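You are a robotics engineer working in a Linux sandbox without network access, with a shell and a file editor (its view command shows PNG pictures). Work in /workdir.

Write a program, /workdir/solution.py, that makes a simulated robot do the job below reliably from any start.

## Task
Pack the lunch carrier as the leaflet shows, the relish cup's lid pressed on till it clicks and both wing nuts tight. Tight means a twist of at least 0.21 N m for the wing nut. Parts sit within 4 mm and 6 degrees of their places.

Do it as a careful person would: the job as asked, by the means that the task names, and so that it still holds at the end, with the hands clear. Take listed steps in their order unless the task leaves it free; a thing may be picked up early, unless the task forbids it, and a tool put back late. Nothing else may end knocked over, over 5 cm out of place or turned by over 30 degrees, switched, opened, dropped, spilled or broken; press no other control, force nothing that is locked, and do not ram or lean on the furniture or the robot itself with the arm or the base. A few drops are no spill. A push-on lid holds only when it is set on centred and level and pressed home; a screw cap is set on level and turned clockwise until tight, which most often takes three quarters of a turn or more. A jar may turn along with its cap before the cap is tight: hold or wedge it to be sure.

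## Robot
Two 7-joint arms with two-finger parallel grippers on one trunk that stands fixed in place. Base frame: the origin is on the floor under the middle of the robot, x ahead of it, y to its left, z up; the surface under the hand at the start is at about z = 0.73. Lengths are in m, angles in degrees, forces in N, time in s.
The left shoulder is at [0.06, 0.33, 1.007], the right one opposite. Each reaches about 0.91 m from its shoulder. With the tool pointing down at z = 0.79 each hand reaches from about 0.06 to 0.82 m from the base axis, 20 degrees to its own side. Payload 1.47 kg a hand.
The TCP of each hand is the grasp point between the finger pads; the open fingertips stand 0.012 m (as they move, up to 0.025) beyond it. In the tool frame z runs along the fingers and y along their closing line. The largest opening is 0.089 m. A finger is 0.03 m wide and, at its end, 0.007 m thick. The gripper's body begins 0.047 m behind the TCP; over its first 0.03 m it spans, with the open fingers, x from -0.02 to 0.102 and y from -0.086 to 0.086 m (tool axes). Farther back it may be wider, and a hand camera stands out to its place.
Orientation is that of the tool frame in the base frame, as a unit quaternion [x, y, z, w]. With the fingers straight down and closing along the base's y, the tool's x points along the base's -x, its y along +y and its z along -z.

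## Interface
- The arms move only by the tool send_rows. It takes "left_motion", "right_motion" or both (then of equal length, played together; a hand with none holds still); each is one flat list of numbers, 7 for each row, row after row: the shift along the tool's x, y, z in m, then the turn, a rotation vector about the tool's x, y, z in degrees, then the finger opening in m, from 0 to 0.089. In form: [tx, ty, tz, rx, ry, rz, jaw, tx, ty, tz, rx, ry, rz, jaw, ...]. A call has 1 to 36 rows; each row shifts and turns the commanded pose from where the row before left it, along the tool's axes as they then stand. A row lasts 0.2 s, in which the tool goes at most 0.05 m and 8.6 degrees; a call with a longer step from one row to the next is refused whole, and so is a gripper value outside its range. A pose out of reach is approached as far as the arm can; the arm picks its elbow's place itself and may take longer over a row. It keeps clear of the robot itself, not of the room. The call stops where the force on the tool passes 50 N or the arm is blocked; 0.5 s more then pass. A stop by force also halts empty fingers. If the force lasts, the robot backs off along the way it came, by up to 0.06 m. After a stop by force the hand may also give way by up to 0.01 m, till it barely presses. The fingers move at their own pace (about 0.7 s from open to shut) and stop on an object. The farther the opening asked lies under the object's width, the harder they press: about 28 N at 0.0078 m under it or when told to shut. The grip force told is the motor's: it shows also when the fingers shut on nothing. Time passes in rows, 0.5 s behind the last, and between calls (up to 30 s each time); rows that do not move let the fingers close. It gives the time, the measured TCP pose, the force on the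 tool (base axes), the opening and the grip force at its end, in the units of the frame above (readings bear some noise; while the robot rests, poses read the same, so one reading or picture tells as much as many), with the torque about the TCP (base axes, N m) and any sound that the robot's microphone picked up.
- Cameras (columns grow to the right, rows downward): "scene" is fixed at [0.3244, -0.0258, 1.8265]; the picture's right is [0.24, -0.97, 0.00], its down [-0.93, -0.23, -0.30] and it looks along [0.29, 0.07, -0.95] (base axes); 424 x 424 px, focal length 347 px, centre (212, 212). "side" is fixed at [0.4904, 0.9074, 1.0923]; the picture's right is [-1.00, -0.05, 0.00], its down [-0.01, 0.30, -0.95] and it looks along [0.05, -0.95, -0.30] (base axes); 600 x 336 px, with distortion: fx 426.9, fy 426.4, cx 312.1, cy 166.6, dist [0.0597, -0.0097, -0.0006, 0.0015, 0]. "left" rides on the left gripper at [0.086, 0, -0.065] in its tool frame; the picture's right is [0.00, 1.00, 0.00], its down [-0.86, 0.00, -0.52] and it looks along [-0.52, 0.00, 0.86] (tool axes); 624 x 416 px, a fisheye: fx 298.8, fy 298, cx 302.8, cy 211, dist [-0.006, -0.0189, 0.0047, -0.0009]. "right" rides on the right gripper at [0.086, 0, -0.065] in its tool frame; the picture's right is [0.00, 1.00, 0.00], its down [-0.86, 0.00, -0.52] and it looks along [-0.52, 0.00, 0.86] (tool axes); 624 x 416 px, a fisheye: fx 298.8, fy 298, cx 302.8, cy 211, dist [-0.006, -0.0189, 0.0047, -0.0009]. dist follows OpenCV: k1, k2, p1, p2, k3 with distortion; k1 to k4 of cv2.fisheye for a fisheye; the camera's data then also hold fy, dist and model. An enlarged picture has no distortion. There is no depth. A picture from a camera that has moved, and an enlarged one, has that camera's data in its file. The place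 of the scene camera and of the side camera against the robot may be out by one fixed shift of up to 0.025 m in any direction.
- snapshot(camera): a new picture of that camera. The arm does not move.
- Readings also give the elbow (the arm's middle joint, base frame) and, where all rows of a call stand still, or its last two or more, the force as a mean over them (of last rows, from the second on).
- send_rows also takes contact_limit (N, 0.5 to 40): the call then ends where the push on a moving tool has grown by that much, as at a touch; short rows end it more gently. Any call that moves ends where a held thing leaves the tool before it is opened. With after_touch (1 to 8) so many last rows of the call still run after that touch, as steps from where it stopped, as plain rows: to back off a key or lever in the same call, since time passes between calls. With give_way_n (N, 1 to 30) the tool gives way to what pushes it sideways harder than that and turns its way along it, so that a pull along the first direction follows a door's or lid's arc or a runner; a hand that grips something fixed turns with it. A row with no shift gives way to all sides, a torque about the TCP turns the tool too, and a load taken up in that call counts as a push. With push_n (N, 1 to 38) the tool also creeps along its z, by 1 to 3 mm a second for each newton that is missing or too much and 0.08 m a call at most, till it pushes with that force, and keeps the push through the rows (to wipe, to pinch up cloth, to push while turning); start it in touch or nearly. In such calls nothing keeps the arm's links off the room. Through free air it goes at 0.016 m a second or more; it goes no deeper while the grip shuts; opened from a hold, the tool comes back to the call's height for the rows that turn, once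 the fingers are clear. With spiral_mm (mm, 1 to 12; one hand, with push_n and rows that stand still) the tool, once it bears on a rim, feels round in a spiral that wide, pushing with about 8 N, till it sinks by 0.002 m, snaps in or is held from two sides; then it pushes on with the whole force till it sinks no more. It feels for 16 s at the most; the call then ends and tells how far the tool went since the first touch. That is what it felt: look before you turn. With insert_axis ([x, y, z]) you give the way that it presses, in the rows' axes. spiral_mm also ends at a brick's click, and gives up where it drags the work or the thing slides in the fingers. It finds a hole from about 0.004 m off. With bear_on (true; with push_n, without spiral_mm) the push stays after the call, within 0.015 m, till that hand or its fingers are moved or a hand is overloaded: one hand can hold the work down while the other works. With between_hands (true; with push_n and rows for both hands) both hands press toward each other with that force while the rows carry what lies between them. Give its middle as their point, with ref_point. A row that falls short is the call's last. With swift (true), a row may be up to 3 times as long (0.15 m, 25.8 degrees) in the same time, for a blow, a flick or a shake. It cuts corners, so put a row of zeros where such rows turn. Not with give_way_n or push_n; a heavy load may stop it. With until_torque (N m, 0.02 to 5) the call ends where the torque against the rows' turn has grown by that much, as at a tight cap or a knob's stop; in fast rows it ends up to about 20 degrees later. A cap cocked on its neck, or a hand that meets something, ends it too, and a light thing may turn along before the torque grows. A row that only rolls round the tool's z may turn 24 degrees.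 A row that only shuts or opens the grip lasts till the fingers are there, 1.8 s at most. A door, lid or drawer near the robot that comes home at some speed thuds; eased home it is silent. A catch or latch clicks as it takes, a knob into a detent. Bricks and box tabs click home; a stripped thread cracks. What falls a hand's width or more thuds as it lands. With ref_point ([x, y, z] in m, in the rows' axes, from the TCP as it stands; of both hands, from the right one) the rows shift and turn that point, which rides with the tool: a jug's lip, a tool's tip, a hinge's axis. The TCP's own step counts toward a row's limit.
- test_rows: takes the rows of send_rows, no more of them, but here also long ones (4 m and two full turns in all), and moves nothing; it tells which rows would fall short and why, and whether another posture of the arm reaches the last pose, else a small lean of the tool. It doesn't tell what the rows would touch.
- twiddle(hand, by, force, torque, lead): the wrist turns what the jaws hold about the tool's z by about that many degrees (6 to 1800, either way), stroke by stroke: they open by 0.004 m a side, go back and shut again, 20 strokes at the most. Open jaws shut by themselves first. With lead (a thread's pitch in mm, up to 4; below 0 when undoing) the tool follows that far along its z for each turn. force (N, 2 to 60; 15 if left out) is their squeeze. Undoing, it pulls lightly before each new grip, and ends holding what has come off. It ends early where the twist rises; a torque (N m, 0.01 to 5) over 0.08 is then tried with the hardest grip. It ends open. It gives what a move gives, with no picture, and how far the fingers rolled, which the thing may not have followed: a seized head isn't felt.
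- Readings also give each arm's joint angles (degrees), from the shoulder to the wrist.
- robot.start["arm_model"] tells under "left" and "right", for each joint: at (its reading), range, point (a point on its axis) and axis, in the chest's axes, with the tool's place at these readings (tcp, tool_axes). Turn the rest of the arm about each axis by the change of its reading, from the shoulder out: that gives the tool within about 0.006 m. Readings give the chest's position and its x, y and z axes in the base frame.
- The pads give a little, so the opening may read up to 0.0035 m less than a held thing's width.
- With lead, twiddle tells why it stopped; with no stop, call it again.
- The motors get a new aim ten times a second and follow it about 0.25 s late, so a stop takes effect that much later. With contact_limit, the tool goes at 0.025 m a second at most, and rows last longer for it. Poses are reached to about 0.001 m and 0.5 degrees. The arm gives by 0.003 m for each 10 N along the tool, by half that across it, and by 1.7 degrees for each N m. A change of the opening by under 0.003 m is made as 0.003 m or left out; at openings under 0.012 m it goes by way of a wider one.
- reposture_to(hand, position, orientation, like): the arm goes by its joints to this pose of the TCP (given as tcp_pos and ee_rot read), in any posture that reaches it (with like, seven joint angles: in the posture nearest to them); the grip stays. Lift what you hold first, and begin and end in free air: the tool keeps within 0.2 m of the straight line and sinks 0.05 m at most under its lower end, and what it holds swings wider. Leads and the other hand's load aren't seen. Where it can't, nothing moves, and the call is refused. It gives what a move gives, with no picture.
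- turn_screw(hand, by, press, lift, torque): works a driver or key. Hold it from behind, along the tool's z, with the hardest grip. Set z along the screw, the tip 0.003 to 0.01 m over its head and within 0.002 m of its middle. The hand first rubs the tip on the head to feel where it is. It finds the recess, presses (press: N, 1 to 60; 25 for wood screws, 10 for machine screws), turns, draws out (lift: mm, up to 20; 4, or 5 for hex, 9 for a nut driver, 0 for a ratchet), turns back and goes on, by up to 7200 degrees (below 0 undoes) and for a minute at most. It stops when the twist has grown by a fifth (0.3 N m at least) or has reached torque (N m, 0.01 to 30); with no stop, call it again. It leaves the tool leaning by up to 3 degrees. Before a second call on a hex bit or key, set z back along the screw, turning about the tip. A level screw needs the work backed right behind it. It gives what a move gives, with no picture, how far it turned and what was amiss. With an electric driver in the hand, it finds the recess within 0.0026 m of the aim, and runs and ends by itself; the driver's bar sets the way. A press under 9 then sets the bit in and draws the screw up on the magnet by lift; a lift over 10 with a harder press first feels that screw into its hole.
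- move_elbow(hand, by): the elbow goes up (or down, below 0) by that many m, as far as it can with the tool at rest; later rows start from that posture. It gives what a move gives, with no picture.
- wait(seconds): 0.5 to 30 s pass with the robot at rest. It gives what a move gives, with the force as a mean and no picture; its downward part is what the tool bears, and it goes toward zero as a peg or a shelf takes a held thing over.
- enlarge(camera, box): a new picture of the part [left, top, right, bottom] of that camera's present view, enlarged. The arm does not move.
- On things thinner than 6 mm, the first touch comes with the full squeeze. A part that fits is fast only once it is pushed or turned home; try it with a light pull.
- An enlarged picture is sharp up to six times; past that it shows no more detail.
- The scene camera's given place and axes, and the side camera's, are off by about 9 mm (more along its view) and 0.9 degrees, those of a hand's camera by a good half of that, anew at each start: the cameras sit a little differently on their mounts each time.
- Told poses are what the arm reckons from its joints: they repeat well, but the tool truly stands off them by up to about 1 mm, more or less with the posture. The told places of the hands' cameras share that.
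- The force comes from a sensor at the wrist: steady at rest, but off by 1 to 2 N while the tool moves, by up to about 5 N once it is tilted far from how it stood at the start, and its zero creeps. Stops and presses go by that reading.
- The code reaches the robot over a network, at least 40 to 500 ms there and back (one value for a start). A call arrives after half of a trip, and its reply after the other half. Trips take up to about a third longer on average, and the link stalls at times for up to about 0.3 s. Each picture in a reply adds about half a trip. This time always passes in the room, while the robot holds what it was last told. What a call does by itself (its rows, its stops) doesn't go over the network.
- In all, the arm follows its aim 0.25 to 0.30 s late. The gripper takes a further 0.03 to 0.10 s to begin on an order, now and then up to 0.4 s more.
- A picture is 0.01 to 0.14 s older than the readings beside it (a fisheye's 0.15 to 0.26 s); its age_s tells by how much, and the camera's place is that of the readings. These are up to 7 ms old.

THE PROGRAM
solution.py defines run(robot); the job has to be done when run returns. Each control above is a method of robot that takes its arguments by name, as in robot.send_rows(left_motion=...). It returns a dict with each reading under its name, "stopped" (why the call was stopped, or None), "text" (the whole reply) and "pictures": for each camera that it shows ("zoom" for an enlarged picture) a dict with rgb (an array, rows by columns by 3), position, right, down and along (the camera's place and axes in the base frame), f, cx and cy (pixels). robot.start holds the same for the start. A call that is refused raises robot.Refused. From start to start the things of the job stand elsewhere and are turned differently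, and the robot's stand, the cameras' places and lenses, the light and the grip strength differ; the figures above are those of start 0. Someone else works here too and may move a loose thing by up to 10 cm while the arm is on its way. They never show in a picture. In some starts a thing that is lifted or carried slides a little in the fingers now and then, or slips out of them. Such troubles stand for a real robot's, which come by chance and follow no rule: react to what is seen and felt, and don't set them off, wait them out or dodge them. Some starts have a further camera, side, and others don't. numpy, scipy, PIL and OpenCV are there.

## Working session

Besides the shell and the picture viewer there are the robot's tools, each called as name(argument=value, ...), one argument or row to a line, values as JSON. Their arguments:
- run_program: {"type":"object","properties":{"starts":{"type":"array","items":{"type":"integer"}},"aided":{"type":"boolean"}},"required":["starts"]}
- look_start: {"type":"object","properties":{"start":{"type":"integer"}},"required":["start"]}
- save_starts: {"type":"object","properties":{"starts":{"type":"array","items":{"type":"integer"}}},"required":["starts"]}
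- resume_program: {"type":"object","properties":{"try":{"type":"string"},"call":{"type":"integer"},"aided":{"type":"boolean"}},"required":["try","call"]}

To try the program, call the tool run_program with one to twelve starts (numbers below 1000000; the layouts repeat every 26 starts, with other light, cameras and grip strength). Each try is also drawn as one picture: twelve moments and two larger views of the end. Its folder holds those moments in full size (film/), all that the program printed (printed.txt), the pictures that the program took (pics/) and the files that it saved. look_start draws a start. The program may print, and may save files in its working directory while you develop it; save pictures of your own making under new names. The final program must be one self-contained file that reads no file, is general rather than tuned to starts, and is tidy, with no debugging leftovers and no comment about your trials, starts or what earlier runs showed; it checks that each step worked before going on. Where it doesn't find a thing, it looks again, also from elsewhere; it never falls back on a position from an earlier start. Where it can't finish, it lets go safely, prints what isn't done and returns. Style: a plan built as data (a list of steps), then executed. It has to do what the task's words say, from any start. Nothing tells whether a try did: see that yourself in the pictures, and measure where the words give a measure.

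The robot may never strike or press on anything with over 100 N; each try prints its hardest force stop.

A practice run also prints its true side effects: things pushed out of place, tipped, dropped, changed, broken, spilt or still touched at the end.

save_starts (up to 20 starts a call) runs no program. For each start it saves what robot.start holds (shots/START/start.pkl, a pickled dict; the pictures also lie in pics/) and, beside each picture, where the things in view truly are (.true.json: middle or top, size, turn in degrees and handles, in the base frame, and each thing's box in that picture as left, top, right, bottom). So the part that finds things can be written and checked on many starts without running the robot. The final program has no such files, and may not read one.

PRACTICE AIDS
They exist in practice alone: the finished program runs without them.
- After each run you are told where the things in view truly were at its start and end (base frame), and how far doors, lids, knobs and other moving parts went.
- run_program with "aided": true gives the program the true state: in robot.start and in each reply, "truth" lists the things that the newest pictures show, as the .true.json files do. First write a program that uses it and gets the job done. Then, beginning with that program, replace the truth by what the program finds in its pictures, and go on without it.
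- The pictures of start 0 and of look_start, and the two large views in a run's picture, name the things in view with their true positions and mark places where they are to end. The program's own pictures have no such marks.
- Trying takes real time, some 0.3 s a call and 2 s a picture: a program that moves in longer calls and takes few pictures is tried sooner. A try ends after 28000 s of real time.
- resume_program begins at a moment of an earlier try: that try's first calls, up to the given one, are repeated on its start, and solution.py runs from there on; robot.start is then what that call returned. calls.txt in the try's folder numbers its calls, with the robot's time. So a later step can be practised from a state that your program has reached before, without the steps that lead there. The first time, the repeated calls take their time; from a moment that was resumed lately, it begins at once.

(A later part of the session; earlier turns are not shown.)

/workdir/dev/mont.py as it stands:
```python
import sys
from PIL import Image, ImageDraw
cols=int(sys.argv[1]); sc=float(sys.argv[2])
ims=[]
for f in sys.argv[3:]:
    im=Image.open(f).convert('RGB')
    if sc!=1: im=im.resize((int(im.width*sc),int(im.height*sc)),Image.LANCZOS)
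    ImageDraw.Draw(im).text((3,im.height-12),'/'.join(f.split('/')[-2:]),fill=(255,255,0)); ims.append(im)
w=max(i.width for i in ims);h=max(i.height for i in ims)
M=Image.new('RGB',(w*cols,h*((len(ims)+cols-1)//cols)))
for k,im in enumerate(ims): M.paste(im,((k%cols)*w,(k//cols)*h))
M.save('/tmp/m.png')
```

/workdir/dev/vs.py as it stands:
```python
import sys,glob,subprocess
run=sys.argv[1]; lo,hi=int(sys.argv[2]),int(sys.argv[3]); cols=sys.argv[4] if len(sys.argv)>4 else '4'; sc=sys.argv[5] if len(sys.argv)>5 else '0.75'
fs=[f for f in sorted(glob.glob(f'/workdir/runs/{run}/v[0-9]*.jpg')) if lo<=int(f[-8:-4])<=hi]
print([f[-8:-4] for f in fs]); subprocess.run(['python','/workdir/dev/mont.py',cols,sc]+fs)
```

run_program(
  starts=[6,7],
)

```text
start 6: the program ran to its end; ended at 2086 s after 1399 calls; force stops 0; side effects: none; picture: runs/028_start6/film.png
truly, at the start (base frame, m): carrier frame middle [0.59, 0.013, 0.83], turned -83.0 degrees; blue lunch pan middle [0.588, -0.349, 0.759], turned 91.0 degrees; yellow lunch pan middle [0.51, 0.429, 0.759], turned 137.0 degrees; green lunch pan middle [0.53, -0.188, 0.759], turned 178.0 degrees; red lunch pan middle [0.56, 0.23, 0.759], turned 0.0 degrees; relish cup middle [0.77, 0.29, 0.75], turned -90.0 degrees; lunch pan lid middle [0.733, 0.385, 0.751], turned -90.0 degrees; carrier handle middle [0.735, -0.21, 0.778], turned -90.0 degrees; relish cup lid middle [0.735, 0.188, 0.744], turned -90.0 degrees; wing nut middle [0.649, -0.225, 0.745], turned -40.0 degrees; wing nut middle [0.76, -0.365, 0.747], turned -90.0 degrees; parts board middle [0.63, 0.305, 0.734], turned -90.0 degrees
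truly, at the end (base frame, m): carrier frame middle [0.578, 0.016, 0.83], turned -99.0 degrees; blue lunch pan middle [0.578, 0.016, 0.757], turned -99.0 degrees; yellow lunch pan middle [0.578, 0.016, 0.795], turned -99.0 degrees; green lunch pan middle [0.579, 0.016, 0.833], turned -99.0 degrees; red lunch pan middle [0.578, 0.016, 0.871], turned -99.0 degrees; relish cup middle [0.578, 0.014, 0.871], turned -167.0 degrees; lunch pan lid middle [0.579, 0.015, 0.9], turned 174.0 degrees; carrier handle middle [0.579, 0.015, 0.925], turned -99.0 degrees; relish cup lid middle [0.578, 0.014, 0.88], turned 14.0 degrees; wing nut middle [0.566, -0.057, 0.929], turned 157.0 degrees; wing nut middle [0.59, 0.089, 0.929], turned -159.0 degrees; parts board middle [0.63, 0.305, 0.734], turned -90.0 degrees; parts board middle [0.63, -0.265, 0.734], turned -90.0 degrees
truly, parts that move: second towel arm turns from 0 (shut) to 122 (open) degrees: 77 at the start, 77 to 77 on the way, 77 at the end; third towel arm turns from 0 (shut) to 122 (open) degrees: 117 at the start, 117 to 117 on the way, 117 at the end
[656 1047s] Could not set the second wing nut on the other rod: a rod is not where it was.
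[1046 1627s] Could not spin the second wing nut down: the second wing nut does not come down on the handle.
[1322 1956s] Could not spin the second wing nut down: the second wing nut does not come down on the handle.
[1348 1998s] Could not spin the second wing nut down: the second wing nut is no longer where it was.
[1372 2038s] Could not spin the second wing nut down: the second wing nut is no longer where it was.
[1396 2077s] Could not spin the second wing nut down: the second wing nut is no longer where it was.
[1399 2086s] Not done: spin the second wing nut down; tighten the first wing nut; tighten the second wing nut.

start 7: the program ran to its end; ended at 547 s after 346 calls; force stops 0; side effects: none; picture: runs/028_start7/film.png
truly, at the start (base frame, m): carrier frame middle [0.555, -0.083, 0.83], turned 29.0 degrees; blue lunch pan middle [0.56, -0.44, 0.759], turned 0.0 degrees; yellow lunch pan middle [0.53, 0.352, 0.759], turned 13.0 degrees; green lunch pan middle [0.56, -0.29, 0.759], turned 0.0 degrees; red lunch pan middle [0.507, 0.136, 0.759], turned 5.0 degrees; relish cup middle [0.724, 0.154, 0.75], turned -93.0 degrees; lunch pan lid middle [0.728, 0.269, 0.751], turned -93.0 degrees; carrier handle middle [0.735, -0.31, 0.778], turned -90.0 degrees; relish cup lid middle [0.72, 0.072, 0.744], turned -93.0 degrees; wing nut middle [0.791, -0.397, 0.745], turned 76.0 degrees; wing nut middle [0.693, -0.382, 0.745], turned -127.0 degrees; parts board middle [0.621, 0.194, 0.734], turned -93.0 degrees
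truly, at the end (base frame, m): carrier frame middle [0.555, -0.083, 0.83], turned 29.0 degrees; blue lunch pan middle [0.554, -0.084, 0.757], turned 29.0 degrees; yellow lunch pan middle [0.555, -0.084, 0.795], turned 29.0 degrees; green lunch pan middle [0.554, -0.081, 0.835], turned 29.0 degrees; red lunch pan middle [0.507, 0.136, 0.759], turned 5.0 degrees; relish cup middle [0.724, 0.154, 0.75], turned -93.0 degrees; lunch pan lid middle [0.728, 0.269, 0.751], turned -93.0 degrees; carrier handle middle [0.735, -0.31, 0.778], turned -90.0 degrees; relish cup lid middle [0.72, 0.072, 0.744], turned -93.0 degrees; wing nut middle [0.791, -0.395, 0.745], turned 76.0 degrees; wing nut middle [0.694, -0.38, 0.745], turned -127.0 degrees; parts board middle [0.63, -0.365, 0.734], turned -90.0 degrees
[157 252s] Could not thread the green pan on the rods: the green pan is no longer where it was.
[195 309s] Could not look over the table and find the frame: the carrier is nowhere to be seen.
[232 366s] Could not look over the table and find the frame: the carrier is nowhere to be seen.
[269 423s] Could not look over the table and find the frame: the carrier is nowhere to be seen.
[306 481s] Could not look over the table and find the frame: the carrier is nowhere to be seen.
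[344 540s] Could not look over the table and find the frame: the carrier is nowhere to be seen.
[346 547s] Not done: thread the green pan on the rods; thread the red pan on the rods; set the relish cup in the red pan; set the lid on the relish cup; press the relish cup's lid home; set the pan lid on the red pan; thread the handle on the rods; set the first wing nut on a rod; spin the first wing nut down; set the second wing nut on the other rod; spin the second wing nut down; tighten the first wing nut; tighten the second wing nut.
```

```bash
cd /workdir; tail -1 runs/028_start6/trace.txt runs/028_start7/trace.txt 2>/dev/null; for r in 6 7; do tail -n1 runs/028_start$r/trace.txt; done; sed -n 1,400p runs/028_start7/trace.txt | cut -c1-210 | sed -n 1,90p
```

```text
[1399 2086s] real time 2777 cpu 76
[346 547s] real time 727 cpu 104
[0 0s] #### look over the table and find the frame
[8 15s] survey l (0.62, 0.29) {'frame': np.float64(0.59), 'yellow pan': np.float64(0.79), 'green pan': np.float64(0.4), 'handle': np.float64(0.35), 'pan lid': np.float64(0.98), 'relish cup': np.float64(0.88), '
[19 42s] survey r (0.62, 0.29) {'frame': np.float64(0.63), 'blue pan': np.float64(0.85), 'green pan': np.float64(0.75), 'red pan': np.float64(0.66), 'handle': np.float64(0.7)} known 8
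[23 54s] follow frame [558.1 -83.2 729.2] y28.8 t0.0 q0.68 frame [558.1 -83.2 729.4] y28.8 t0.0
[24 54s] follow frame [557.9 -83.4 729.2] y28.8 t0.0 q0.79 frame [557.9 -83.4 729.4] y28.8 t0.0
[24 54s] checkpoint look over the table and find the frame 24
[24 54s] #### thread the blue pan on the rods
[24 54s] == blue pan right grip [ -0.  -54.   53.1] y-0.0 t180.0 at [ 563.3 -440.5  737.2] y1.7 t2.6
[29 64s] sight blue pan [ 561.4 -440.3  739.2] y-0.2 t0.7 q0.91
[29 64s] == blue pan right grip [ -0.  -54.   53.1] y-0.0 t180.0 at [ 561.4 -440.3  739.2] y-0.2 t0.7
[32 67s] sight blue pan [ 560.5 -440.5  739.3] y-0.3 t0.6 q0.89
[34 70s] feel True tool [ 560.  -494.7  792.7] y-0.5 t179.4 F [-0.1 -0.2  0.2]
[39 75s] hold vs plan [ 0.3 -0.9 -0.7 -0.4 -0.1 -0.6] q0.86 jaw 5.6 27.1
[43 83s] rod [ 490.7 -119.1  930.3] was [ 493.1 -119.   929.4] q0.78
[47 87s] rod [620.4 -48.2 929.8] was [622.8 -47.8 929.4] q0.82
[47 87s] frame [555.5 -83.7 729.4] y28.7 t0.0 miss 0.09
[51 91s] hold vs plan [ 0.4 -1.  -1.2 -0.5 -0.2 -0.6] q0.85 jaw 5.6 27.5
[52 94s] feel True load [556.2 -84.1 912.4] y28.9 t0.3 F [ 0.   0.1 -2.4]
[62 107s] lined [ 0.  -0.1 -0.1] asked [-0.9  0.3 -0.6]
[63 111s] feel True load [555.  -83.3 888.7] y28.9 t0.2 F [ 0.1  0.  -2.4]
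[65 112s] rod [619.6 -48.  930.3] was [620.4 -48.2 929.4] q0.60
[67 122s] feel False load [553.4 -84.5 737.7] y28.9 t0.2 F [-0.3 -0.2 -0.9]
[71 126s] sight blue pan [554.6 -83.7 736.7] y29.5 t0.8 q0.80
[71 126s] checkpoint thread the blue pan on the rods 71
[71 126s] #### thread the yellow pan on the rods
[71 126s] == yellow pan left grip [ 0.  54.  53.1] y-0.0 t180.0 at [530.7 352.1 738.3] y13.3 t0.4
[77 137s] sight yellow pan [529.7 352.2 738.5] y13.4 t0.3 q0.92
[77 137s] == yellow pan left grip [ 0.  54.  53.1] y-0.0 t180.0 at [529.7 352.2 738.5] y13.4 t0.3
[81 141s] sight yellow pan [529.4 352.2 738.3] y13.5 t0.3 q0.94
[83 144s] feel True tool [517.7 404.7 791.2] y13.2 t179.3 F [-0.2  0.2 -0.2]
[87 148s] hold vs plan [-0.4  0.7 -0.4  0.1  0.5  0.6] q0.91 jaw 5.6 27.8
[91 157s] rod [ 490.1 -119.   929. ] was [ 490.5 -119.2  929.4] q0.78
[95 162s] rod [619.2 -47.  929.6] was [620.4 -48.2 929.4] q0.73
[95 162s] frame [554.7 -83.  729.4] y29.2 t0.0 miss 0.13
[99 166s] hold vs plan [-0.3  1.1 -0.3  0.5  0.4  0.7] q0.88 jaw 5.6 27.1
[100 169s] feel True load [555.1 -83.8 912.2] y29.1 t0.1 F [-0.5  0.1 -2.5]
[106 176s] lined [-0.2 -0.3  0. ] asked [-0.2  0.6  0.5]
[107 180s] feel True load [554.8 -83.4 889.4] y29.1 t0.1 F [-0.3  0.  -2.7]
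[110 183s] rod [619.5 -47.1 928.9] was [619.3 -46.9 929.4] q0.63
[111 190s] feel False load [555.9 -83.  773.9] y29.1 t0.1 F [-0.5  0.5 -1.8]
[116 196s] sight yellow pan [555.9 -83.8 774.1] y29.1 t0.3 q0.82
[116 196s] checkpoint thread the yellow pan on the rods 116
[116 196s] #### thread the green pan on the rods
[116 196s] == green pan right grip [ 3.3 54.  52.8] y-0.0 t172.0 at [ 562.3 -289.4  737.2] y-0.0 t1.4
[123 209s] sight green pan [ 561.4 -290.8  739.1] y-0.0 t0.7 q0.85
[123 209s] == green pan right grip [ 3.3 54.  52.8] y-0.0 t172.0 at [ 561.4 -290.8  739.1] y-0.0 t0.7
[127 213s] sight green pan [ 560.8 -290.5  739.1] y0.1 t0.7 q0.87
[129 217s] feel True tool [ 564.2 -235.9  791.6] y-0.1 t172.8 F [0.  0.  0.5]
[133 220s] hold vs plan [0.1 0.8 0.3 0.  0.2 1.3] q0.87 jaw 5.6 27.1
[137 226s] rod [ 490.7 -119.8  930.5] was [ 490.1 -119.   929.4] q0.80
[141 231s] rod [620.1 -48.  930.1] was [619.3 -46.9 929.4] q0.77
[141 231s] frame [555.2 -84.  729.4] y29.0 t0.0 miss 0.02
[145 234s] hold vs plan [-0.   1.   0.3  0.6  0.4  1.3] q0.82 jaw 5.6 27.2
[146 238s] feel True load [555.9 -83.2 912.7] y29.1 t0.4 F [ 0.  0. -2.]
[149 241s] lined [0.1 0.4 0.3] asked [0. 0. 0.]
[150 245s] feel True load [556.  -83.5 889.1] y29.1 t0.3 F [ 0.1 -0.2 -2.1]
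[152 246s] rod [619.7 -48.5 930.2] was [619.9 -48.1 929.4] q0.60
[153 248s] feel False load [556.2 -82.9 885.1] y29.0 t0.4 F [-0.4 -0.4 -1.9]
[157 252s] checkpoint thread the green pan on the rods 157
[157 252s] >>> Could not thread the green pan on the rods: the green pan is no longer where it was.
[157 252s] #### look over the table and find the frame
[163 262s] survey l (0.62, 0.29) {'green pan': np.float64(0.38), 'handle': np.float64(0.33), 'pan lid': np.float64(0.98), 'relish cup': np.float64(0.89), 'relish cup lid': np.float64(0.85)} known 6
[169 276s] survey r (0.62, 0.29) {'red pan': np.float64(0.63), 'handle': np.float64(0.72)} known 7
[174 285s] follow yellow pan [559.5 -85.8 777. ] y32.8 t3.9 q0.00 frame [558.2 -85.1 729.4] y32.9 t0.0
[179 291s] follow yellow pan [558.6 -88.1 777.3] y29.0 t4.3 q0.44 frame [557.3 -87.3 729.4] y29.1 t0.0
[184 297s] follow yellow pan [559.3 -85.7 772.7] y28.9 t3.1 q0.43 frame [558.  -84.8 729.4] y29.0 t0.0
[189 302s] follow yellow pan [557.4 -79.9 777.7] y31.3 t1.2 q0.48 frame [556.2 -79.1 729.4] y31.4 t0.0
[194 309s] follow yellow pan [556.4 -86.4 781. ] y28.4 t1.3 q0.48 frame [555.2 -85.6 729.4] y28.4 t0.0
[195 309s] checkpoint look over the table and find the frame 195
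[195 309s] >>> Could not look over the table and find the frame: the carrier is nowhere to be seen.
[195 309s] #### look over the table and find the frame
[201 320s] survey l (0.62, 0.29) {'green pan': np.float64(0.36), 'handle': np.float64(0.33), 'pan lid': np.float64(0.98), 'relish cup': np.float64(0.88), 'relish cup lid': np.float64(0.84)} known 6
[207 334s] survey r (0.62, 0.29) {'green pan': np.float64(0.5), 'red pan': np.float64(0.63), 'handle': np.float64(0.67)} known 7
[211 343s] follow yellow pan [559.6 -83.  773.3] y31.1 t1.5 q0.42 frame [558.4 -82.2 729.4] y31.2 t0.0
[216 348s] follow yellow pan [561.7 -89.2 779.7] y28.4 t2.7 q0.51 frame [560.4 -88.4 729.4] y28.5 t0.0
[221 354s] follow yellow pan [559.2 -80.7 780.5] y23.2 t1.7 q0.47 frame [558.1 -79.8 729.4] y23.3 t0.0
[226 360s] follow yellow pan [559.1 -79.8 780.6] y31.0 t3.0 q0.49 frame [557.9 -79.  729.4] y31.1 t0.0
[231 366s] follow yellow pan [559.5 -86.6 778.6] y29.3 t2.0 q0.46 frame [558.3 -85.8 729.4] y29.3 t0.0
[232 366s] checkpoint look over the table and find the frame 232
[232 366s] >>> Could not look over the table and find the frame: the carrier is nowhere to be seen.
[232 366s] #### look over the table and find the frame
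[238 377s] survey l (0.62, 0.29) {'green pan': np.float64(0.35), 'handle': np.float64(0.32), 'pan lid': np.float64(0.98), 'relish cup': np.float64(0.87), 'relish cup lid': np.float64(0.85)} known 6
[244 391s] survey r (0.62, 0.29) {'red pan': np.float64(0.62), 'handle': np.float64(0.74)} known 7
[248 400s] follow yellow pan [559.9 -86.1 780.6] y32.9 t3.4 q0.43 frame [558.6 -85.4 729.4] y33.0 t0.0
[253 405s] follow yellow pan [562.5 -89.8 778.4] y27.9 t2.6 q0.52 frame [561.3 -88.9 729.4] y28.0 t0.0
[258 411s] follow yellow pan [558.1 -81.  774.1] y20.9 t1.4 q0.47 frame [557.  -80.  729.4] y20.9 t0.0
[263 417s] follow yellow pan [559.5 -80.1 780.1] y31.2 t2.5 q0.47 frame [558.2 -79.4 729.4] y31.3 t0.0
[268 423s] follow yellow pan [561.3 -85.6 776.9] y30.0 t4.3 q0.44 frame [560.  -84.8 729.4] y30.1 t0.0
[269 423s] checkpoint look over the table and find the frame 269
[269 423s] >>> Could not look over the table and find the frame: the carrier is nowhere to be seen.
```

View /workdir/runs/028_start7/film.png

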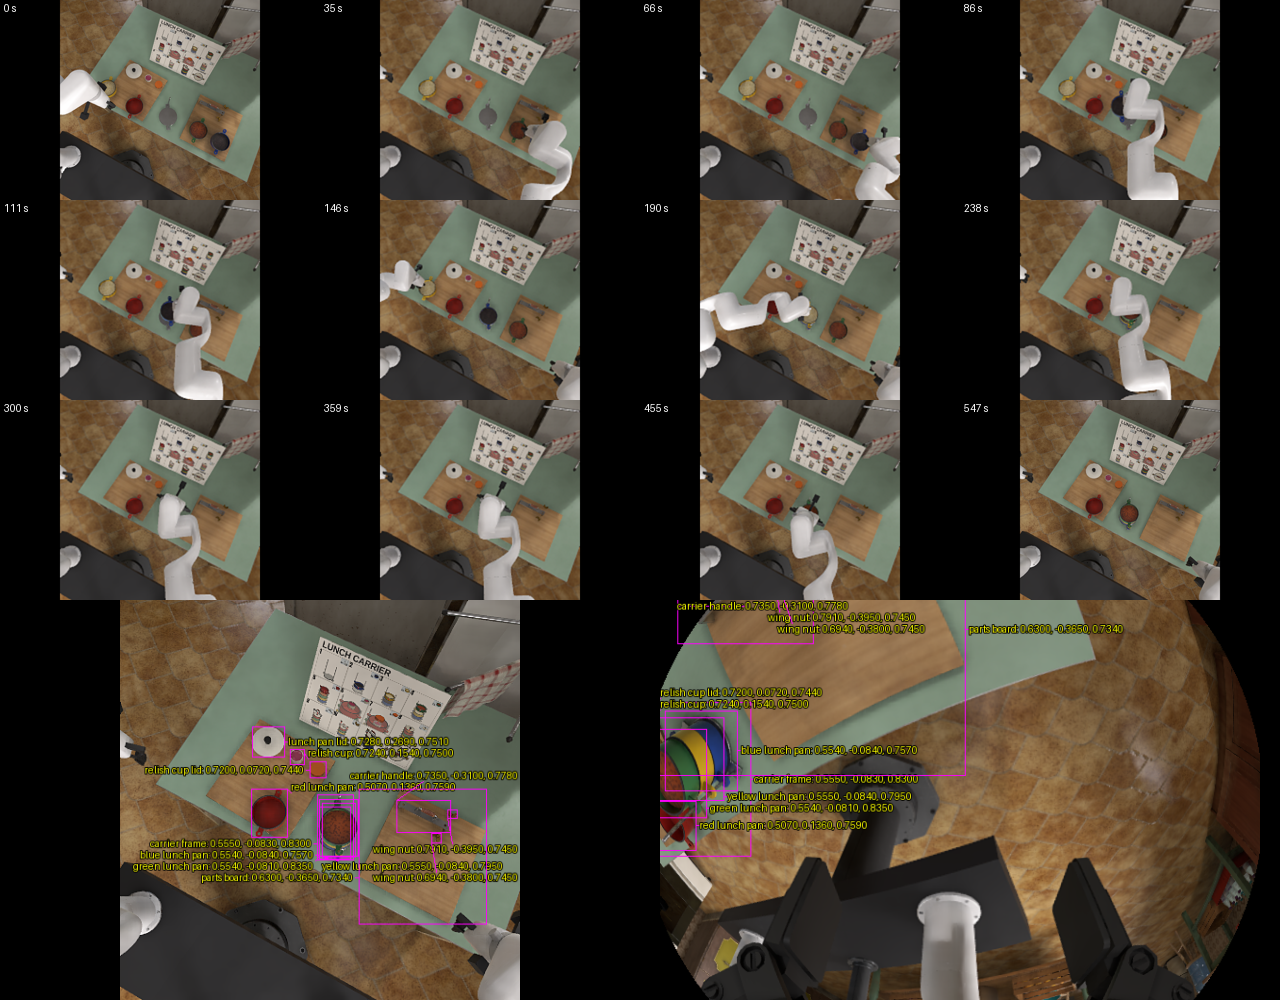

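```bash
cd /workdir && grep -E "^(15[0-7]) " runs/028_start7/log.txt | cut -c1-400; ls runs/028_start7/pics | wc -l; ls runs/028_start6/pics | wc -l;  ls runs/028_start6/pics | head -12; ls runs/028_start6/v*.jpg | wc -l; ls -l --time-style=full-iso runs/028_start*/printed.txt runs/028_start*/ck_24.txt runs/028_start*/solution.py; python dev/vs.py 028_start7 150 180 4 0.7
```

```text
150 245.2 send_rows r rows17 {'contact_limit': 3} tcp=[0.5333, -0.0342, 0.941] ee_=[0.969, 0.239, -0.061, 0.02] for=[0.1, -0.2, -2.1] wri=[0.14, 0.08, 0.0] ope=0.0056 gra=27.4 joi=[26.6, 24.3, 6.8, 88.0, -2.8, 75.2, 6.1] 
151 246.3 wait r rows0 {'seconds': 0.5} tcp=[0.5333, -0.0341, 0.9412] ee_=[0.969, 0.239, -0.061, 0.02] for=[0.2, -0.3, -2.0] wri=[0.16, 0.09, -0.01] ope=0.0056 gra=26.9 joi=[26.6, 24.3, 6.8, 88.0, -2.8, 75.2, 6.1] 
153 248.4 send_rows r rows22 {'contact_limit': 5} tcp=[0.5335, -0.0339, 0.937] ee_=[0.969, 0.239, -0.061, 0.02] for=[-0.4, -0.4, -1.9] wri=[0.12, 0.07, -0.01] ope=0.0056 gra=27.5 joi=[26.5, 24.5, 6.9, 88.3, -2.8, 74.7, 6.2] stopped in row 5 (right hand): the force on the tool changed by as much as was asked; the commanded pose now lies on the row's line, as far along as the tool got
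154 249.5 send_rows r rows1 {} tcp=[0.5336, -0.0338, 0.9373] ee_=[0.969, 0.239, -0.061, 0.02] for=[0.2, 0.0, 0.4] wri=[0.0, 0.03, -0.01] ope=0.0219 gra=0.1 joi=[26.5, 24.5, 6.9, 88.3, -2.9, 74.7, 6.2] 
155 251.0 send_rows r rows4 {} tcp=[0.5337, -0.0339, 0.9772] ee_=[0.969, 0.239, -0.061, 0.02] for=[0.1, 0.0, 0.2] wri=[0.0, 0.01, 0.0] ope=0.0219 gra=0.1 joi=[26.5, 23.5, 7.0, 83.2, -2.7, 80.8, 6.0] 
156 252.1 wait r rows0 {'seconds': 0.5} tcp=[0.5337, -0.034, 0.977] ee_=[0.969, 0.239, -0.061, 0.02] for=[0.0, 0.0, 0.4] wri=[0.01, 0.0, 0.01] ope=0.0219 gra=0.3 joi=[26.5, 23.5, 7.0, 83.2, -2.7, 80.8, 6.0] 
190
366
000_left.json
000_left.png
000_right.json
000_right.png
000_scene.json
000_scene.png
000_side.json
000_side.png
005_zoom.json
005_zoom.png
010_left.json
010_left.png
179
-rw-r--r-- 1 agent agent  8982 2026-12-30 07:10:44.953801033 +0000 runs/028_start6/ck_24.txt
-rw-r--r-- 1 agent agent   721 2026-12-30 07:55:54.058293904 +0000 runs/028_start6/printed.txt
-rw-r--r-- 1 agent agent 84603 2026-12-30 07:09:36.413717680 +0000 runs/028_start6/solution.py
-rw-r--r-- 1 agent agent  8866 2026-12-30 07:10:48.553801185 +0000 runs/028_start7/ck_24.txt
-rw-r--r-- 1 agent agent  1018 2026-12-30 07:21:44.053828833 +0000 runs/028_start7/printed.txt
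-rw-r--r-- 1 agent agent 84603 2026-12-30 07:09:36.413798142 +0000 runs/028_start7/solution.py
['0152', '0157', '0163', '0169', '0173', '0174', '0175', '0179', '0180']
```

View /tmp/m.png

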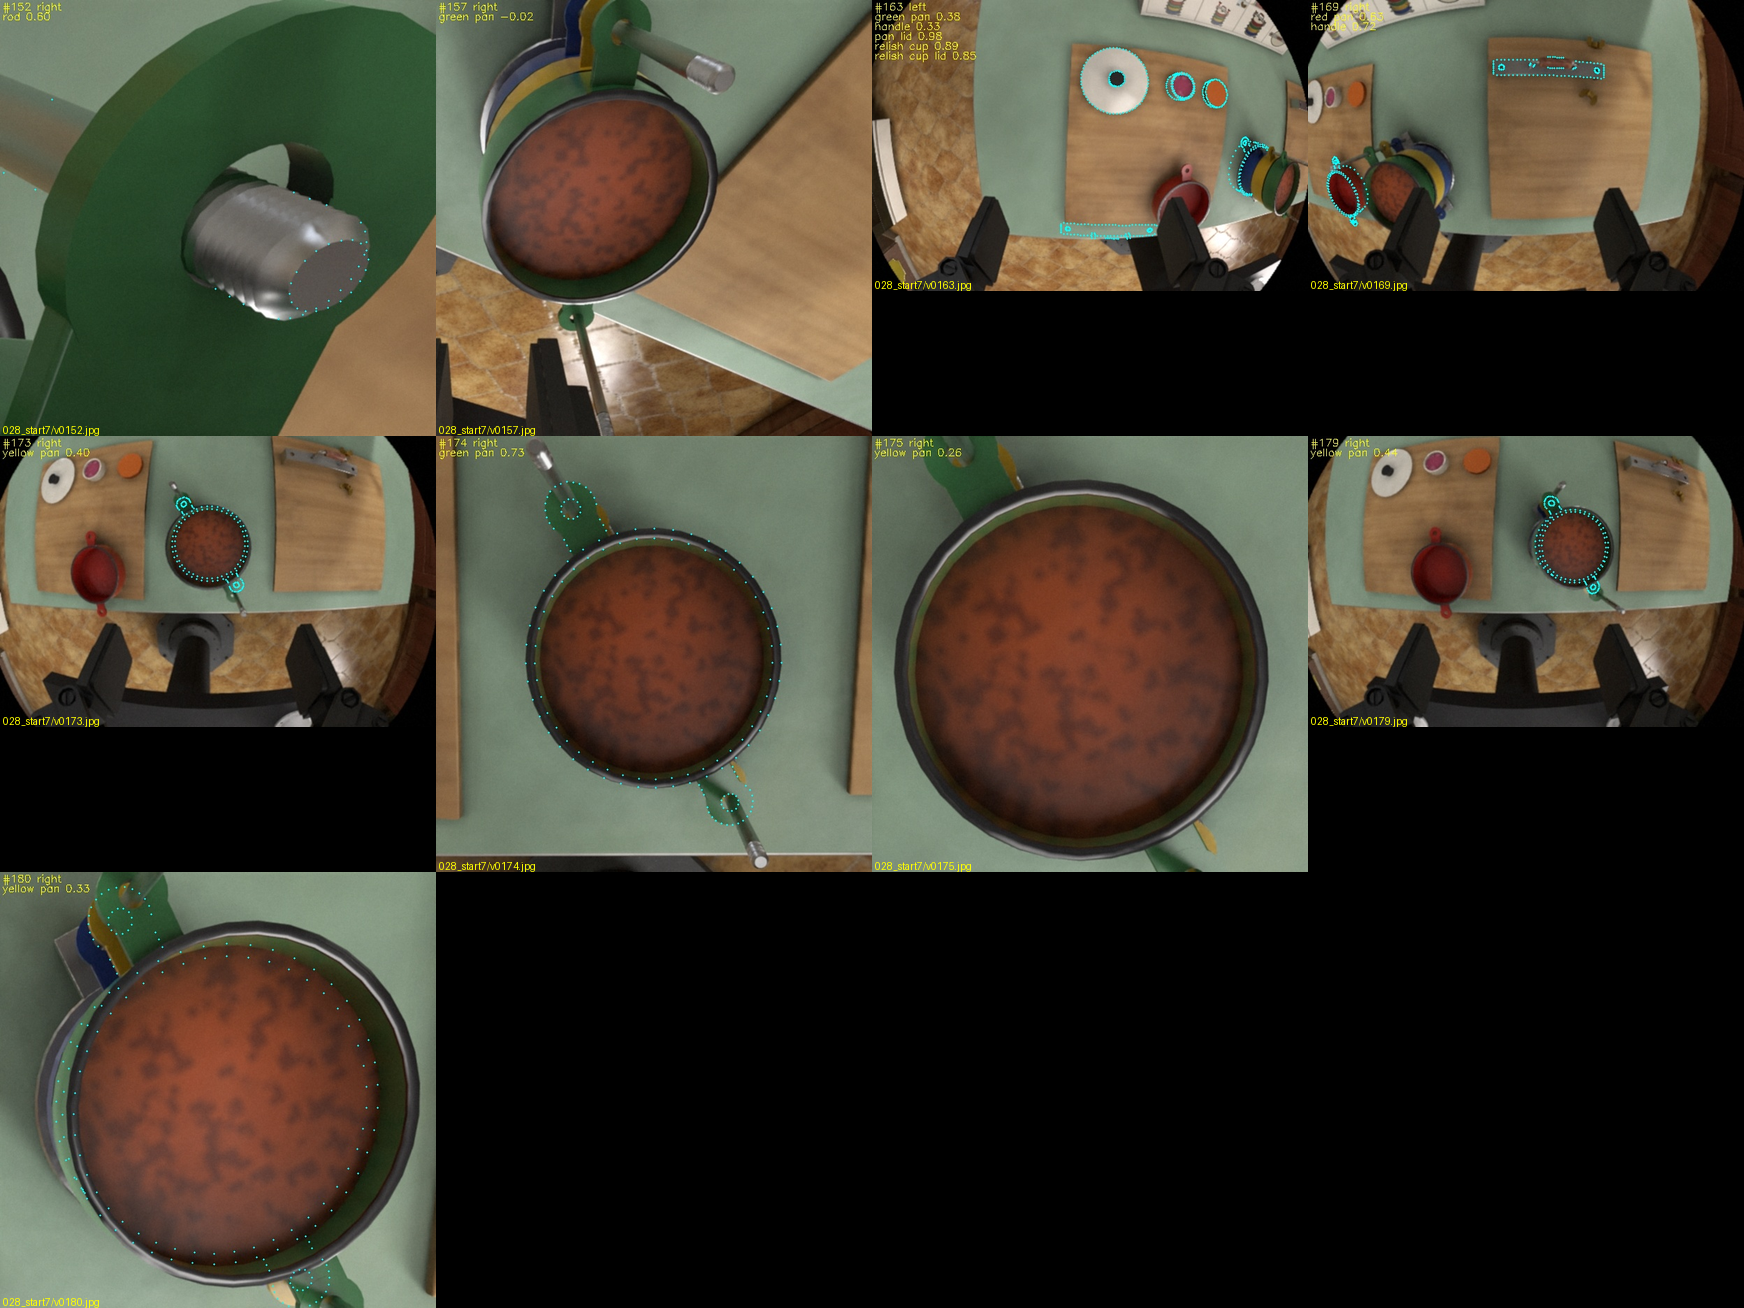

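```bash
cd /workdir && grep -vE "survey|checkpoint" runs/028_start6/trace.txt | sed -n '55,135p' | cut -c1-170
```

```text
[149 258s] #### thread the red pan on the rods
[149 258s] == red pan left grip [  3.3 -54.   52.8] y-0.0 t172.0 at [562.2 230.7 738.4] y0.1 t1.4
[153 267s] sight red pan [561.8 229.7 738.3] y-0.3 t0.6 q0.87
[153 267s] == red pan left grip [  3.3 -54.   52.8] y-0.0 t172.0 at [561.8 229.7 738.3] y-0.3 t0.6
[157 271s] sight red pan [561.3 229.5 738.2] y-0.4 t0.5 q0.89
[159 274s] feel True tool [563.6 176.  791. ] y-0.3 t172.6 F [ 0.  -0.1  0. ]
[163 278s] hold vs plan [ 0.6 -0.8 -0.3 -0.1  0.1 -0.3] q0.84 jaw 5.5 25.5
[167 286s] rod [581.8  86.7 929.9] was [582.5  87.  930.3] q0.70
[171 291s] rod [599.7 -60.2 929.8] was [600.4 -59.9 930.3] q0.83
[171 291s] frame [590.8  13.2 730.3] y96.9 t0.0 miss 0.02
[175 295s] hold vs plan [ 0.5 -0.9 -0.4  0.1  0.1 -0.2] q0.83 jaw 5.5 25.4
[176 298s] feel True load [590.4  14.2 913. ] y-83.1 t0.4 F [ 0.3 -0.3 -1. ]
[185 309s] lined [-0.2 -0.1  0.1] asked [ 0.1 -0.3  0.4]
[186 313s] feel True load [590.8  13.1 889.5] y-83.1 t0.2 F [ 0.3 -0.2 -1.3]
[191 318s] rod [599.5 -60.2 929.6] was [599.7 -60.3 930.3] q0.67
[192 322s] feel False load [591.2  12.6 850.1] y-83.3 t0.1 F [0.4 0.  0. ]
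[197 326s] sight red pan [590.9  12.8 850.5] y-82.9 t0.5 q0.82
[197 326s] #### set the relish cup in the red pan
[197 326s] == relish cup left grip [-2.4  2.  32.6] y140.0 t172.0 at [772.6 289.1 736.9] y0.0 t1.0
[203 343s] sight relish cup [770.4 290.1 737.4] y0.0 t0.3 q0.97
[203 343s] == relish cup left grip [-3.1  5.4 34.1] y120.0 t164.0 at [770.4 290.1 737.4] y0.0 t0.3
[207 348s] sight relish cup [770.5 289.9 737.2] y0.0 t0.4 q0.94
[209 352s] feel True tool [764.9 296.7 770.6] y120.2 t164.3 F [ 0.  -0.5  0.1]
[213 356s] hold vs plan [ 1.4 -2.5  0.7 -0.1  0.2 -0.4] q0.80 jaw 45.5 17.4
[217 363s] sight red pan [591.2  13.7 850.2] y-83.0 t0.6 q0.82
[221 367s] hold vs plan [ 1.4 -2.5  0.8 -0.1  0.2 -0.4] q0.93 jaw 45.5 18.1
[222 367s] sight red pan [591.2  13.3 850.1] y-83.1 t0.7 q0.81
[234 384s] lined [ 0.3 -0.1  0.1] asked [ 0.4 -1.2  0.4]
[235 387s] feel False load [591.3  13.  858.2] y-60.1 t0.1 F [-0.1 -0.3  0.2]
[240 392s] sight relish cup [591.8  13.1 858.1] y-60.1 t0.5 q0.98
[240 392s] #### set the lid on the relish cup
[240 392s] == relish cup lid left grip [ 0.  -0.  24.6] y-80.0 t180.0 at [737.  186.6 735.2] y-0.0 t0.6
[245 405s] sight relish cup lid [735.4 187.8 736.8] y-0.0 t0.1 q0.83
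[245 405s] == relish cup lid left grip [ 0.  -0.  24.6] y-80.0 t180.0 at [735.4 187.8 736.8] y-0.0 t0.1
[249 412s] sight relish cup lid [735.4 188.  736.8] y-0.0 t0.2 q0.85
[251 415s] feel True tool [735.  188.9 761.7] y-79.9 t179.5 F [ 0.1 -0.3 -0.4]
[256 420s] hold vs plan [ 0.1 -1.2 -0.7  0.1 -0.  -0.2] q0.77 jaw 52.0 17.4
[261 431s] sight relish cup [592.3  13.1 858.1] y-60.1 t0.4 q0.94
[264 434s] hold vs plan [ 0.1 -1.2 -0.6  0.1 -0.  -0.2] q0.86 jaw 52.0 17.3
[265 434s] sight relish cup [591.9  12.8 857.8] y-60.1 t0.5 q0.96
[273 445s] lined [ 0.2 -0.3 -0.4] asked [0.5 0.2 0.2]
[274 448s] feel False load [592.3  12.3 874.1] y120.0 t0.2 F [-0.3 -0.6  0.2]
[278 452s] sight relish cup lid [592.4  12.7 874. ] y120.0 t0.3 q0.94
[278 452s] #### press the relish cup's lid home
[278 452s] == relish cup lid right grip [ 0.  -0.  34.9] y-20.0 t180.0 at [592.4  12.7 874. ] y120.0 t0.3
[285 467s] sight relish cup lid [592.6  12.5 875.3] y120.0 t0.2 q0.95
[291 476s] lined [-0.2  0.1 -0.2] asked [-0.1 -0.8  0.2]
[292 478s] feel False tool [592.8  13.  912.1] y99.7 t179.9 F [0.  0.2 0.6]
[299 485s] SOUND ['heard: snap'] []
[299 485s] bearing r [592.6  13.  910.5] y99.7 t179.3 lag [  1.4   1.9 -12.4] F [ 0.1  0.9 14.3] M [-0.08 -0.01  0.  ] jaw 0.0 19.7
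[302 488s] sight relish cup lid [592.   11.6 874. ] y120.0 t0.2 q0.95
[302 488s] #### set the pan lid on the red pan
[302 488s] == pan lid left grip [ 0.   0.  35.4] y80.0 t180.0 at [735.6 384.6 737.8] y-0.0 t1.0
[308 502s] sight pan lid [733.7 385.3 737.3] y0.0 t0.4 q0.96
[308 502s] == pan lid left grip [ 0.   0.  35.4] y80.0 t180.0 at [733.7 385.3 737.3] y0.0 t0.4
[311 506s] sight pan lid [733.5 384.7 737.3] y0.0 t0.4 q0.96
[313 511s] feel True tool [731.  383.6 772.8] y80.0 t179.5 F [ 0.2 -0.4 -0.2]
[317 515s] hold vs plan [ 0.1  0.9 -0.4 -0.   0.2  0.1] q0.89 jaw 24.4 23.2
[321 522s] sight red pan [591.8  13.  849.8] y-82.9 t0.7 q0.72
[325 526s] hold vs plan [ 0.1  1.  -0.3 -0.1  0.2  0.1] q0.90 jaw 24.4 23.8
[326 526s] sight red pan [591.5  13.  850.1] y-82.9 t0.7 q0.65
[335 539s] lined [ 0.2 -0.5 -0.1] asked [ 2.8  0.8 -0.2]
[336 543s] feel False load [592.2  12.8 886.4] y-79.9 t0.2 F [-0.2 -0.4 -0.3]
[341 548s] sight pan lid [592.   13.  886.2] y-79.9 t0.4 q0.94
[341 548s] #### thread the handle on the rods
[341 548s] == handle right grip [ 0.  -0.  84.5] y-0.0 t180.0 at [ 737.1 -209.8  735.7] y90.5 t2.2
[348 562s] sight handle [ 736.3 -210.3  737.5] y89.9 t0.2 q0.88
[348 562s] == handle right grip [ 0.  -0.  84.5] y-0.0 t180.0 at [ 736.3 -210.3  737.5] y89.9 t0.2
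[352 567s] sight handle [ 736.2 -210.5  737.2] y89.8 t0.2 q0.87
[354 570s] feel True tool [ 737.1 -209.4  823.2] y90.1 t179.6 F [0.  0.4 0.1]
[359 575s] hold vs plan [-2.8  1.3 -3.8  1.1  2.2 -0.1] q0.87 jaw 15.2 26.0
[363 581s] rod [600.3 -60.3 930.3] was [599.7 -60.3 930.3] q0.72
[367 586s] rod [582.6  86.5 930.2] was [581.8  86.6 930.3] q0.69
[367 586s] frame [591.5  13.1 730.3] y96.9 t0.0 miss 0.03
[371 590s] hold vs plan [-2.9  1.5 -4.   1.4  2.3 -0.2] q0.85 jaw 15.2 25.8
[372 593s] feel True load [592.3  14.2 910.7] y96.8 t0.3 F [-0.2  0.3 -0.7]
[375 597s] lined [-0.2  0.2  0.9] asked [0. 0. 0.]
[376 601s] feel True load [592.5  13.7 888.1] y97.0 t0.3 F [-0.1  0.4 -0.8]
[378 602s] rod [582.4  86.6 930.5] was [582.6  86.5 930.3] q0.82
[379 604s] feel False load [592.6  13.8 880.8] y96.9 t0.3 F [0.2 0.8 0.9]
[383 608s] sight handle [593.   12.1 882. ] y97.0 t1.4 q0.80
```

```bash
cd /workdir && awk -F'[[ ]' '$2>=440' runs/028_start6/trace.txt | grep -E "####|>>>|==|rod |frame|hold|sight|feel False|stop|SOUND|rolled" | grep -v "rolled 1[78].* True" | cut -c1-150 | awk -F'[[ ]' '$2<=1100' | sed -n '1,110p'
```

```text
[444 713s] rolled 150 True r [600.2 -60.7 959.6] y-113.9 t179.9 lag [ 0.5 -0.3  0.1] F [-0.2  0.2  0.7] M [-0.02  0.02  0.05] jaw 3.9 23.6
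[450 720s] sight first wing nut [600.3 -60.8 924.9] y65.8 t0.3 q0.86
[466 744s] sight first wing nut [600.5 -60.6 924.4] y-114.5 t0.4 q0.86
[481 767s] sight first wing nut [600.4 -60.9 924.1] y66.2 t0.3 q0.85
[496 790s] sight first wing nut [600.2 -60.9 923.4] y-114.0 t0.1 q0.85
[509 810s] sight first wing nut [600.6 -61.2 923.1] y66.3 t0.2 q0.84
[525 834s] sight first wing nut [600.7 -61.4 922.6] y-114.6 t0.3 q0.86
[540 857s] sight first wing nut [600.6 -61.3 921.8] y66.2 t0.2 q0.84
[553 877s] sight first wing nut [601.  -62.  921.4] y-113.8 t0.2 q0.85
[568 900s] sight first wing nut [600.9 -62.5 920.9] y65.9 t0.2 q0.84
[582 921s] sight first wing nut [600.8 -62.4 920.5] y-114.0 t0.1 q0.84
[595 942s] sight first wing nut [600.7 -62.5 920.2] y66.6 t0.5 q0.80
[615 974s] sight first wing nut [600.7 -62.8 919.1] y-113.7 t0.7 q0.81
[625 989s] stop: stopped in row 8 (right hand): the torque grew by the amount asked; the commanded pose is now the measured one
[625 989s] rolled 180 False r [600.2 -62.8 954.6] y-7.2 t179.8 lag [0. 0. 0.] F [1.  1.  0.4] M [-0.08  0.03 -0.06] jaw 3.9 23.7
[631 996s] follow handle [594.3   9.8 884.5] y97.0 t2.5 q0.58 frame [592.7  10.8 730.2] y96.9 t0.0
[632 996s] follow handle [593.1   9.2 885. ] y96.7 t2.9 q0.76 frame [591.5  10.3 730.2] y96.7 t0.0
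[632 996s] #### set the second wing nut on the other rod
[632 996s] == second wing nut right grip [-4.3  0.3 33.6] y90.0 t154.6 at [ 762.5 -365.7  737. ] y90.2 t0.4
[638 1012s] sight second wing nut [ 761.2 -364.6  737.6] y90.2 t0.4 q0.85
[638 1012s] == second wing nut right grip [-4.3  0.3 33.6] y90.0 t154.6 at [ 761.2 -364.6  737.6] y90.2 t0.4
[642 1016s] sight second wing nut [ 760.9 -364.9  738.4] y90.1 t0.1 q0.84
[648 1024s] hold vs plan [-0.2  2.   0.4  0.2  0.4 -1.3] q0.89 jaw 33.1 20.7
[656 1047s] checkpoint set the second wing nut on the other rod 656
[656 1047s] >>> Could not set the second wing nut on the other rod: a rod is not where it was.
[656 1047s] #### look over the table and find the frame
[661 1071s] feel False load [ 761.9 -364.8  738.9] y90.3 t0.2 F [-0.8  0.7  0.3]
[682 1104s] follow handle [594.7  10.  884.1] y97.0 t2.5 q0.00 frame [593.1  11.  730.2] y96.9 t0.0
[683 1104s] follow handle [593.2   9.5 884.4] y96.7 t1.3 q0.74 frame [591.7  10.5 730.2] y96.6 t0.0
[683 1104s] checkpoint look over the table and find the frame 683
[683 1104s] #### set the second wing nut on the other rod
[688 1112s] == second wing nut right grip [-2.  10.4 29.4] y-90.0 t170.4 at [ 761.7 -366.8  736.7] y91.4 t0.5
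[693 1121s] sight second wing nut [ 760.  -365.8  737.3] y91.2 t0.7 q0.82
[693 1121s] == second wing nut right grip [-2.  10.4 29.6] y-90.0 t170.4 at [ 760.  -365.8  737.3] y91.2 t0.7
[697 1125s] sight second wing nut [ 759.7 -365.9  737.1] y91.1 t0.7 q0.83
[704 1134s] hold vs plan [ 0.1 -1.3 -0.2 -0.4  0.  -0.1] q0.85 jaw 32.4 25.1
[711 1149s] rod [583.4  83.8 930.7] was [583.1  84.  930.2] q0.72
[716 1156s] rod [583.2  84.2 930.8] was [583.1  84.  930.2] q0.82
[716 1156s] frame [591.7  10.7 730.1] y96.6 t0.0 miss 0.11
[720 1161s] hold vs plan [ 0.  -1.3 -0.  -0.1  0.2 -0.2] q0.84 jaw 32.4 25.5
[734 1181s] feel False load [583.2  84.7 925.1] y51.6 t0.2 F [ 0.6  1.  -0.4]
[739 1186s] sight second wing nut [583.1  84.4 924.7] y51.6 t0.7 q0.84
[739 1186s] checkpoint set the second wing nut on the other rod 739
[739 1186s] #### spin the second wing nut down
[746 1200s] sight second wing nut [583.2  84.5 924.7] y51.3 t1.3 q0.84
[757 1220s] sight second wing nut [583.8  85.  924.1] y-128.8 t0.9 q0.86
[769 1241s] sight second wing nut [584.5  86.  923.5] y51.4 t1.1 q0.87
[783 1265s] sight second wing nut [584.8  86.2 923. ] y-129.0 t0.7 q0.86
[802 1294s] sight second wing nut [585.7  86.8 922.4] y50.8 t1.2 q0.85
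[816 1317s] sight second wing nut [585.9  87.6 922.2] y-129.6 t0.8 q0.85
[831 1340s] sight second wing nut [586.7  88.9 921.5] y50.1 t1.0 q0.87
[846 1363s] sight second wing nut [586.9  90.  921.2] y-130.5 t0.7 q0.85
[859 1383s] sight second wing nut [587.8  90.6 920.7] y49.2 t0.9 q0.84
[873 1407s] sight second wing nut [588.4  91.2 920.2] y-131.2 t0.8 q0.84
[890 1432s] sight second wing nut [588.3  91.6 919.7] y48.2 t1.0 q0.83
[907 1460s] sight second wing nut [588.9  91.7 919.4] y-132.0 t0.8 q0.82
[915 1476s] stop: stopped in row 14 (left hand): the torque grew by the amount asked; the commanded pose is now the measured one
[915 1476s] rolled 180 False l [589.3  90.9 953.2] y-72.0 t179.8 lag [0. 0. 0.] F [ 0.   0.1 -0.8] M [-0.06  0.1  -0.01] jaw 3.9 23.9
[920 1482s] sight second wing nut [589.5  92.  918.6] y107.4 t1.0 q0.82
[925 1489s] stop: stopped in row 2 (left hand): the torque grew by the amount asked; the commanded pose is now the measured one
[925 1489s] rolled 180 False l [589.6  92.1 953.5] y103.1 t179.9 lag [0. 0. 0.] F [ 0.2  0.6 -0.5] M [-0.04  0.05 -0.01] jaw 3.9 24.1
[931 1494s] sight second wing nut [589.6  92.4 918.6] y102.9 t1.0 q0.83
[937 1503s] stop: stopped in row 3 (left hand): the torque grew by the amount asked; the commanded pose is now the measured one
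[937 1503s] rolled 180 False l [589.4  92.5 953.5] y86.6 t179.9 lag [0. 0. 0.] F [ 0.3  1.1 -0.7] M [-0.13  0.06 -0.03] jaw 3.9 24.2
[942 1507s] sight second wing nut [589.3  92.3 918.6] y86.4 t0.4 q0.81
[948 1515s] stop: stopped in row 2 (left hand): the torque grew by the amount asked; the commanded pose is now the measured one
[948 1515s] rolled 180 False l [588.7  92.1 953.1] y81.3 t179.9 lag [0. 0. 0.] F [ 0.1  0.2 -0.8] M [-0.06  0.05 -0.02] jaw 3.9 23.8
[953 1520s] sight second wing nut [589.4  92.4 919. ] y81.1 t0.5 q0.81
[961 1531s] stop: stopped in row 3 (left hand): the torque grew by the amount asked; the commanded pose is now the measured one
[961 1531s] rolled 180 False l [589.7  92.5 953.7] y68.9 t179.9 lag [0. 0. 0.] F [ 0.7  0.9 -0.8] M [-0.12  0.09 -0.07] jaw 3.9 24.0
[966 1535s] sight second wing nut [589.7  92.1 918.4] y68.6 t0.3 q0.82
[972 1543s] stop: stopped in row 2 (left hand): the torque grew by the amount asked; the commanded pose is now the measured one
[972 1543s] rolled 180 False l [589.8  92.3 953.7] y66.9 t179.9 lag [0. 0. 0.] F [ 0.2  1.  -1. ] M [-0.1   0.01 -0.06] jaw 3.9 24.0
[977 1548s] sight second wing nut [589.7  92.4 918.7] y66.9 t0.5 q0.81
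[983 1556s] stop: stopped in row 2 (left hand): the torque grew by the amount asked; the commanded pose is now the measured one
[983 1556s] rolled 180 False l [590.   92.7 953.6] y63.5 t179.9 lag [0. 0. 0.] F [ 0.6  0.5 -0.8] M [-0.12  0.07 -0.06] jaw 3.9 24.2
[988 1560s] sight second wing nut [589.9  92.4 918.5] y63.2 t0.6 q0.82
[993 1567s] stop: stopped in row 2 (left hand): the torque grew by the amount asked; the commanded pose is now the measured one
[993 1567s] rolled 180 False l [589.8  92.3 953.1] y60.4 t179.9 lag [0. 0. 0.] F [ 0.6  0.6 -1.3] M [-0.08  0.08 -0.07] jaw 3.9 23.9
[998 1572s] sight second wing nut [590.6  92.4 918.8] y60.0 t0.8 q0.82
[1003 1578s] stop: stopped in row 2 (left hand): the torque grew by the amount asked; the commanded pose is now the measured one
[1003 1578s] rolled 180 False l [590.9  92.8 953.3] y57.0 t179.9 lag [0. 0. 0.] F [ 0.4  0.8 -1.2] M [-0.07  0.04 -0.1 ] jaw 3.9 24.0
[1008 1583s] sight second wing nut [590.7  92.3 918.5] y56.8 t1.2 q0.82
[1013 1590s] stop: stopped in row 2 (left hand): the torque grew by the amount asked; the commanded pose is now the measured one
[1013 1590s] rolled 180 False l [590.6  92.6 953.1] y55.4 t179.9 lag [0. 0. 0.] F [ 0.   0.9 -1.2] M [-0.1   0.04 -0.09] jaw 3.9 23.9
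[1018 1594s] sight second wing nut [590.7  92.1 918.4] y55.3 t1.0 q0.83
[1023 1601s] stop: stopped in row 2 (left hand): the torque grew by the amount asked; the commanded pose is now the measured one
[1023 1601s] rolled 180 False l [590.6  92.2 953.2] y54.7 t179.9 lag [0. 0. 0.] F [ 0.6  0.8 -1.1] M [-0.15  0.09 -0.12] jaw 3.9 24.3
[1028 1605s] sight second wing nut [590.8  92.  918.4] y54.3 t1.0 q0.83
[1033 1612s] stop: stopped in row 2 (left hand): the torque grew by the amount asked; the commanded pose is now the measured one
[1033 1612s] rolled 180 False l [591.   91.8 953.4] y53.2 t179.9 lag [0. 0. 0.] F [ 0.4  0.8 -1.2] M [-0.12  0.15 -0.09] jaw 3.9 23.7
[1038 1617s] sight second wing nut [591.   92.3 918.5] y52.7 t1.0 q0.84
[1043 1624s] stop: stopped in row 2 (left hand): the torque grew by the amount asked; the commanded pose is now the measured one
[1043 1624s] rolled 180 False l [590.6  92.  953.2] y51.0 t180.0 lag [0. 0. 0.] F [ 0.1  0.8 -1.2] M [-0.13  0.06 -0.11] jaw 3.9 24.3
[1046 1627s] >>> Could not spin the second wing nut down: the second wing nut does not come down on the handle.
[1046 1627s] #### look over the table and find the frame
[1064 1654s] follow handle [591.1  17.5 885. ] y89.0 t4.6 q0.55 frame [589.7  18.7 730.1] y88.9 t0.0
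[1065 1654s] follow handle [591.5  17.3 884.2] y89.2 t1.7 q0.79 frame [590.1  18.5 730.1] y89.2 t0.0
[1065 1654s] checkpoint look over the table and find the frame 1065
[1065 1654s] #### spin the second wing nut down
[1071 1668s] sight second wing nut [591.2  92.3 918.6] y50.6 t1.2 q0.81
[1076 1675s] stop: stopped in row 2 (left hand): the torque grew by the amount asked; the commanded pose is now the measured one
[1076 1675s] rolled 180 False l [591.5  92.3 953.3] y48.7 t179.9 lag [0. 0. 0.] F [ 0.2  1.  -1.1] M [-0.07  0.05 -0.08] jaw 3.9 23.8
[1081 1679s] sight second wing nut [591.5  92.2 918.4] y48.5 t0.8 q0.83
[1086 1686s] stop: stopped in row 2 (left hand): the torque grew by the amount asked; the commanded pose is now the measured one
[1086 1686s] rolled 180 False l [591.5  92.3 953.1] y46.8 t179.9 lag [0. 0. 0.] F [ 0.3  0.5 -1.2] M [-0.06  0.   -0.11] jaw 3.9 23.7
[1091 1691s] sight second wing nut [591.4  92.3 918.4] y46.5 t0.8 q0.84
[1097 1699s] stop: stopped in row 2 (left hand): the torque grew by the amount asked; the commanded pose is now the measured one
[1097 1699s] rolled 180 False l [591.5  92.3 953. ] y46.1 t179.8 lag [0. 0. 0.] F [ 1.   0.3 -1.3] M [-0.04  0.03 -0.11] jaw 3.9 23.6
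```

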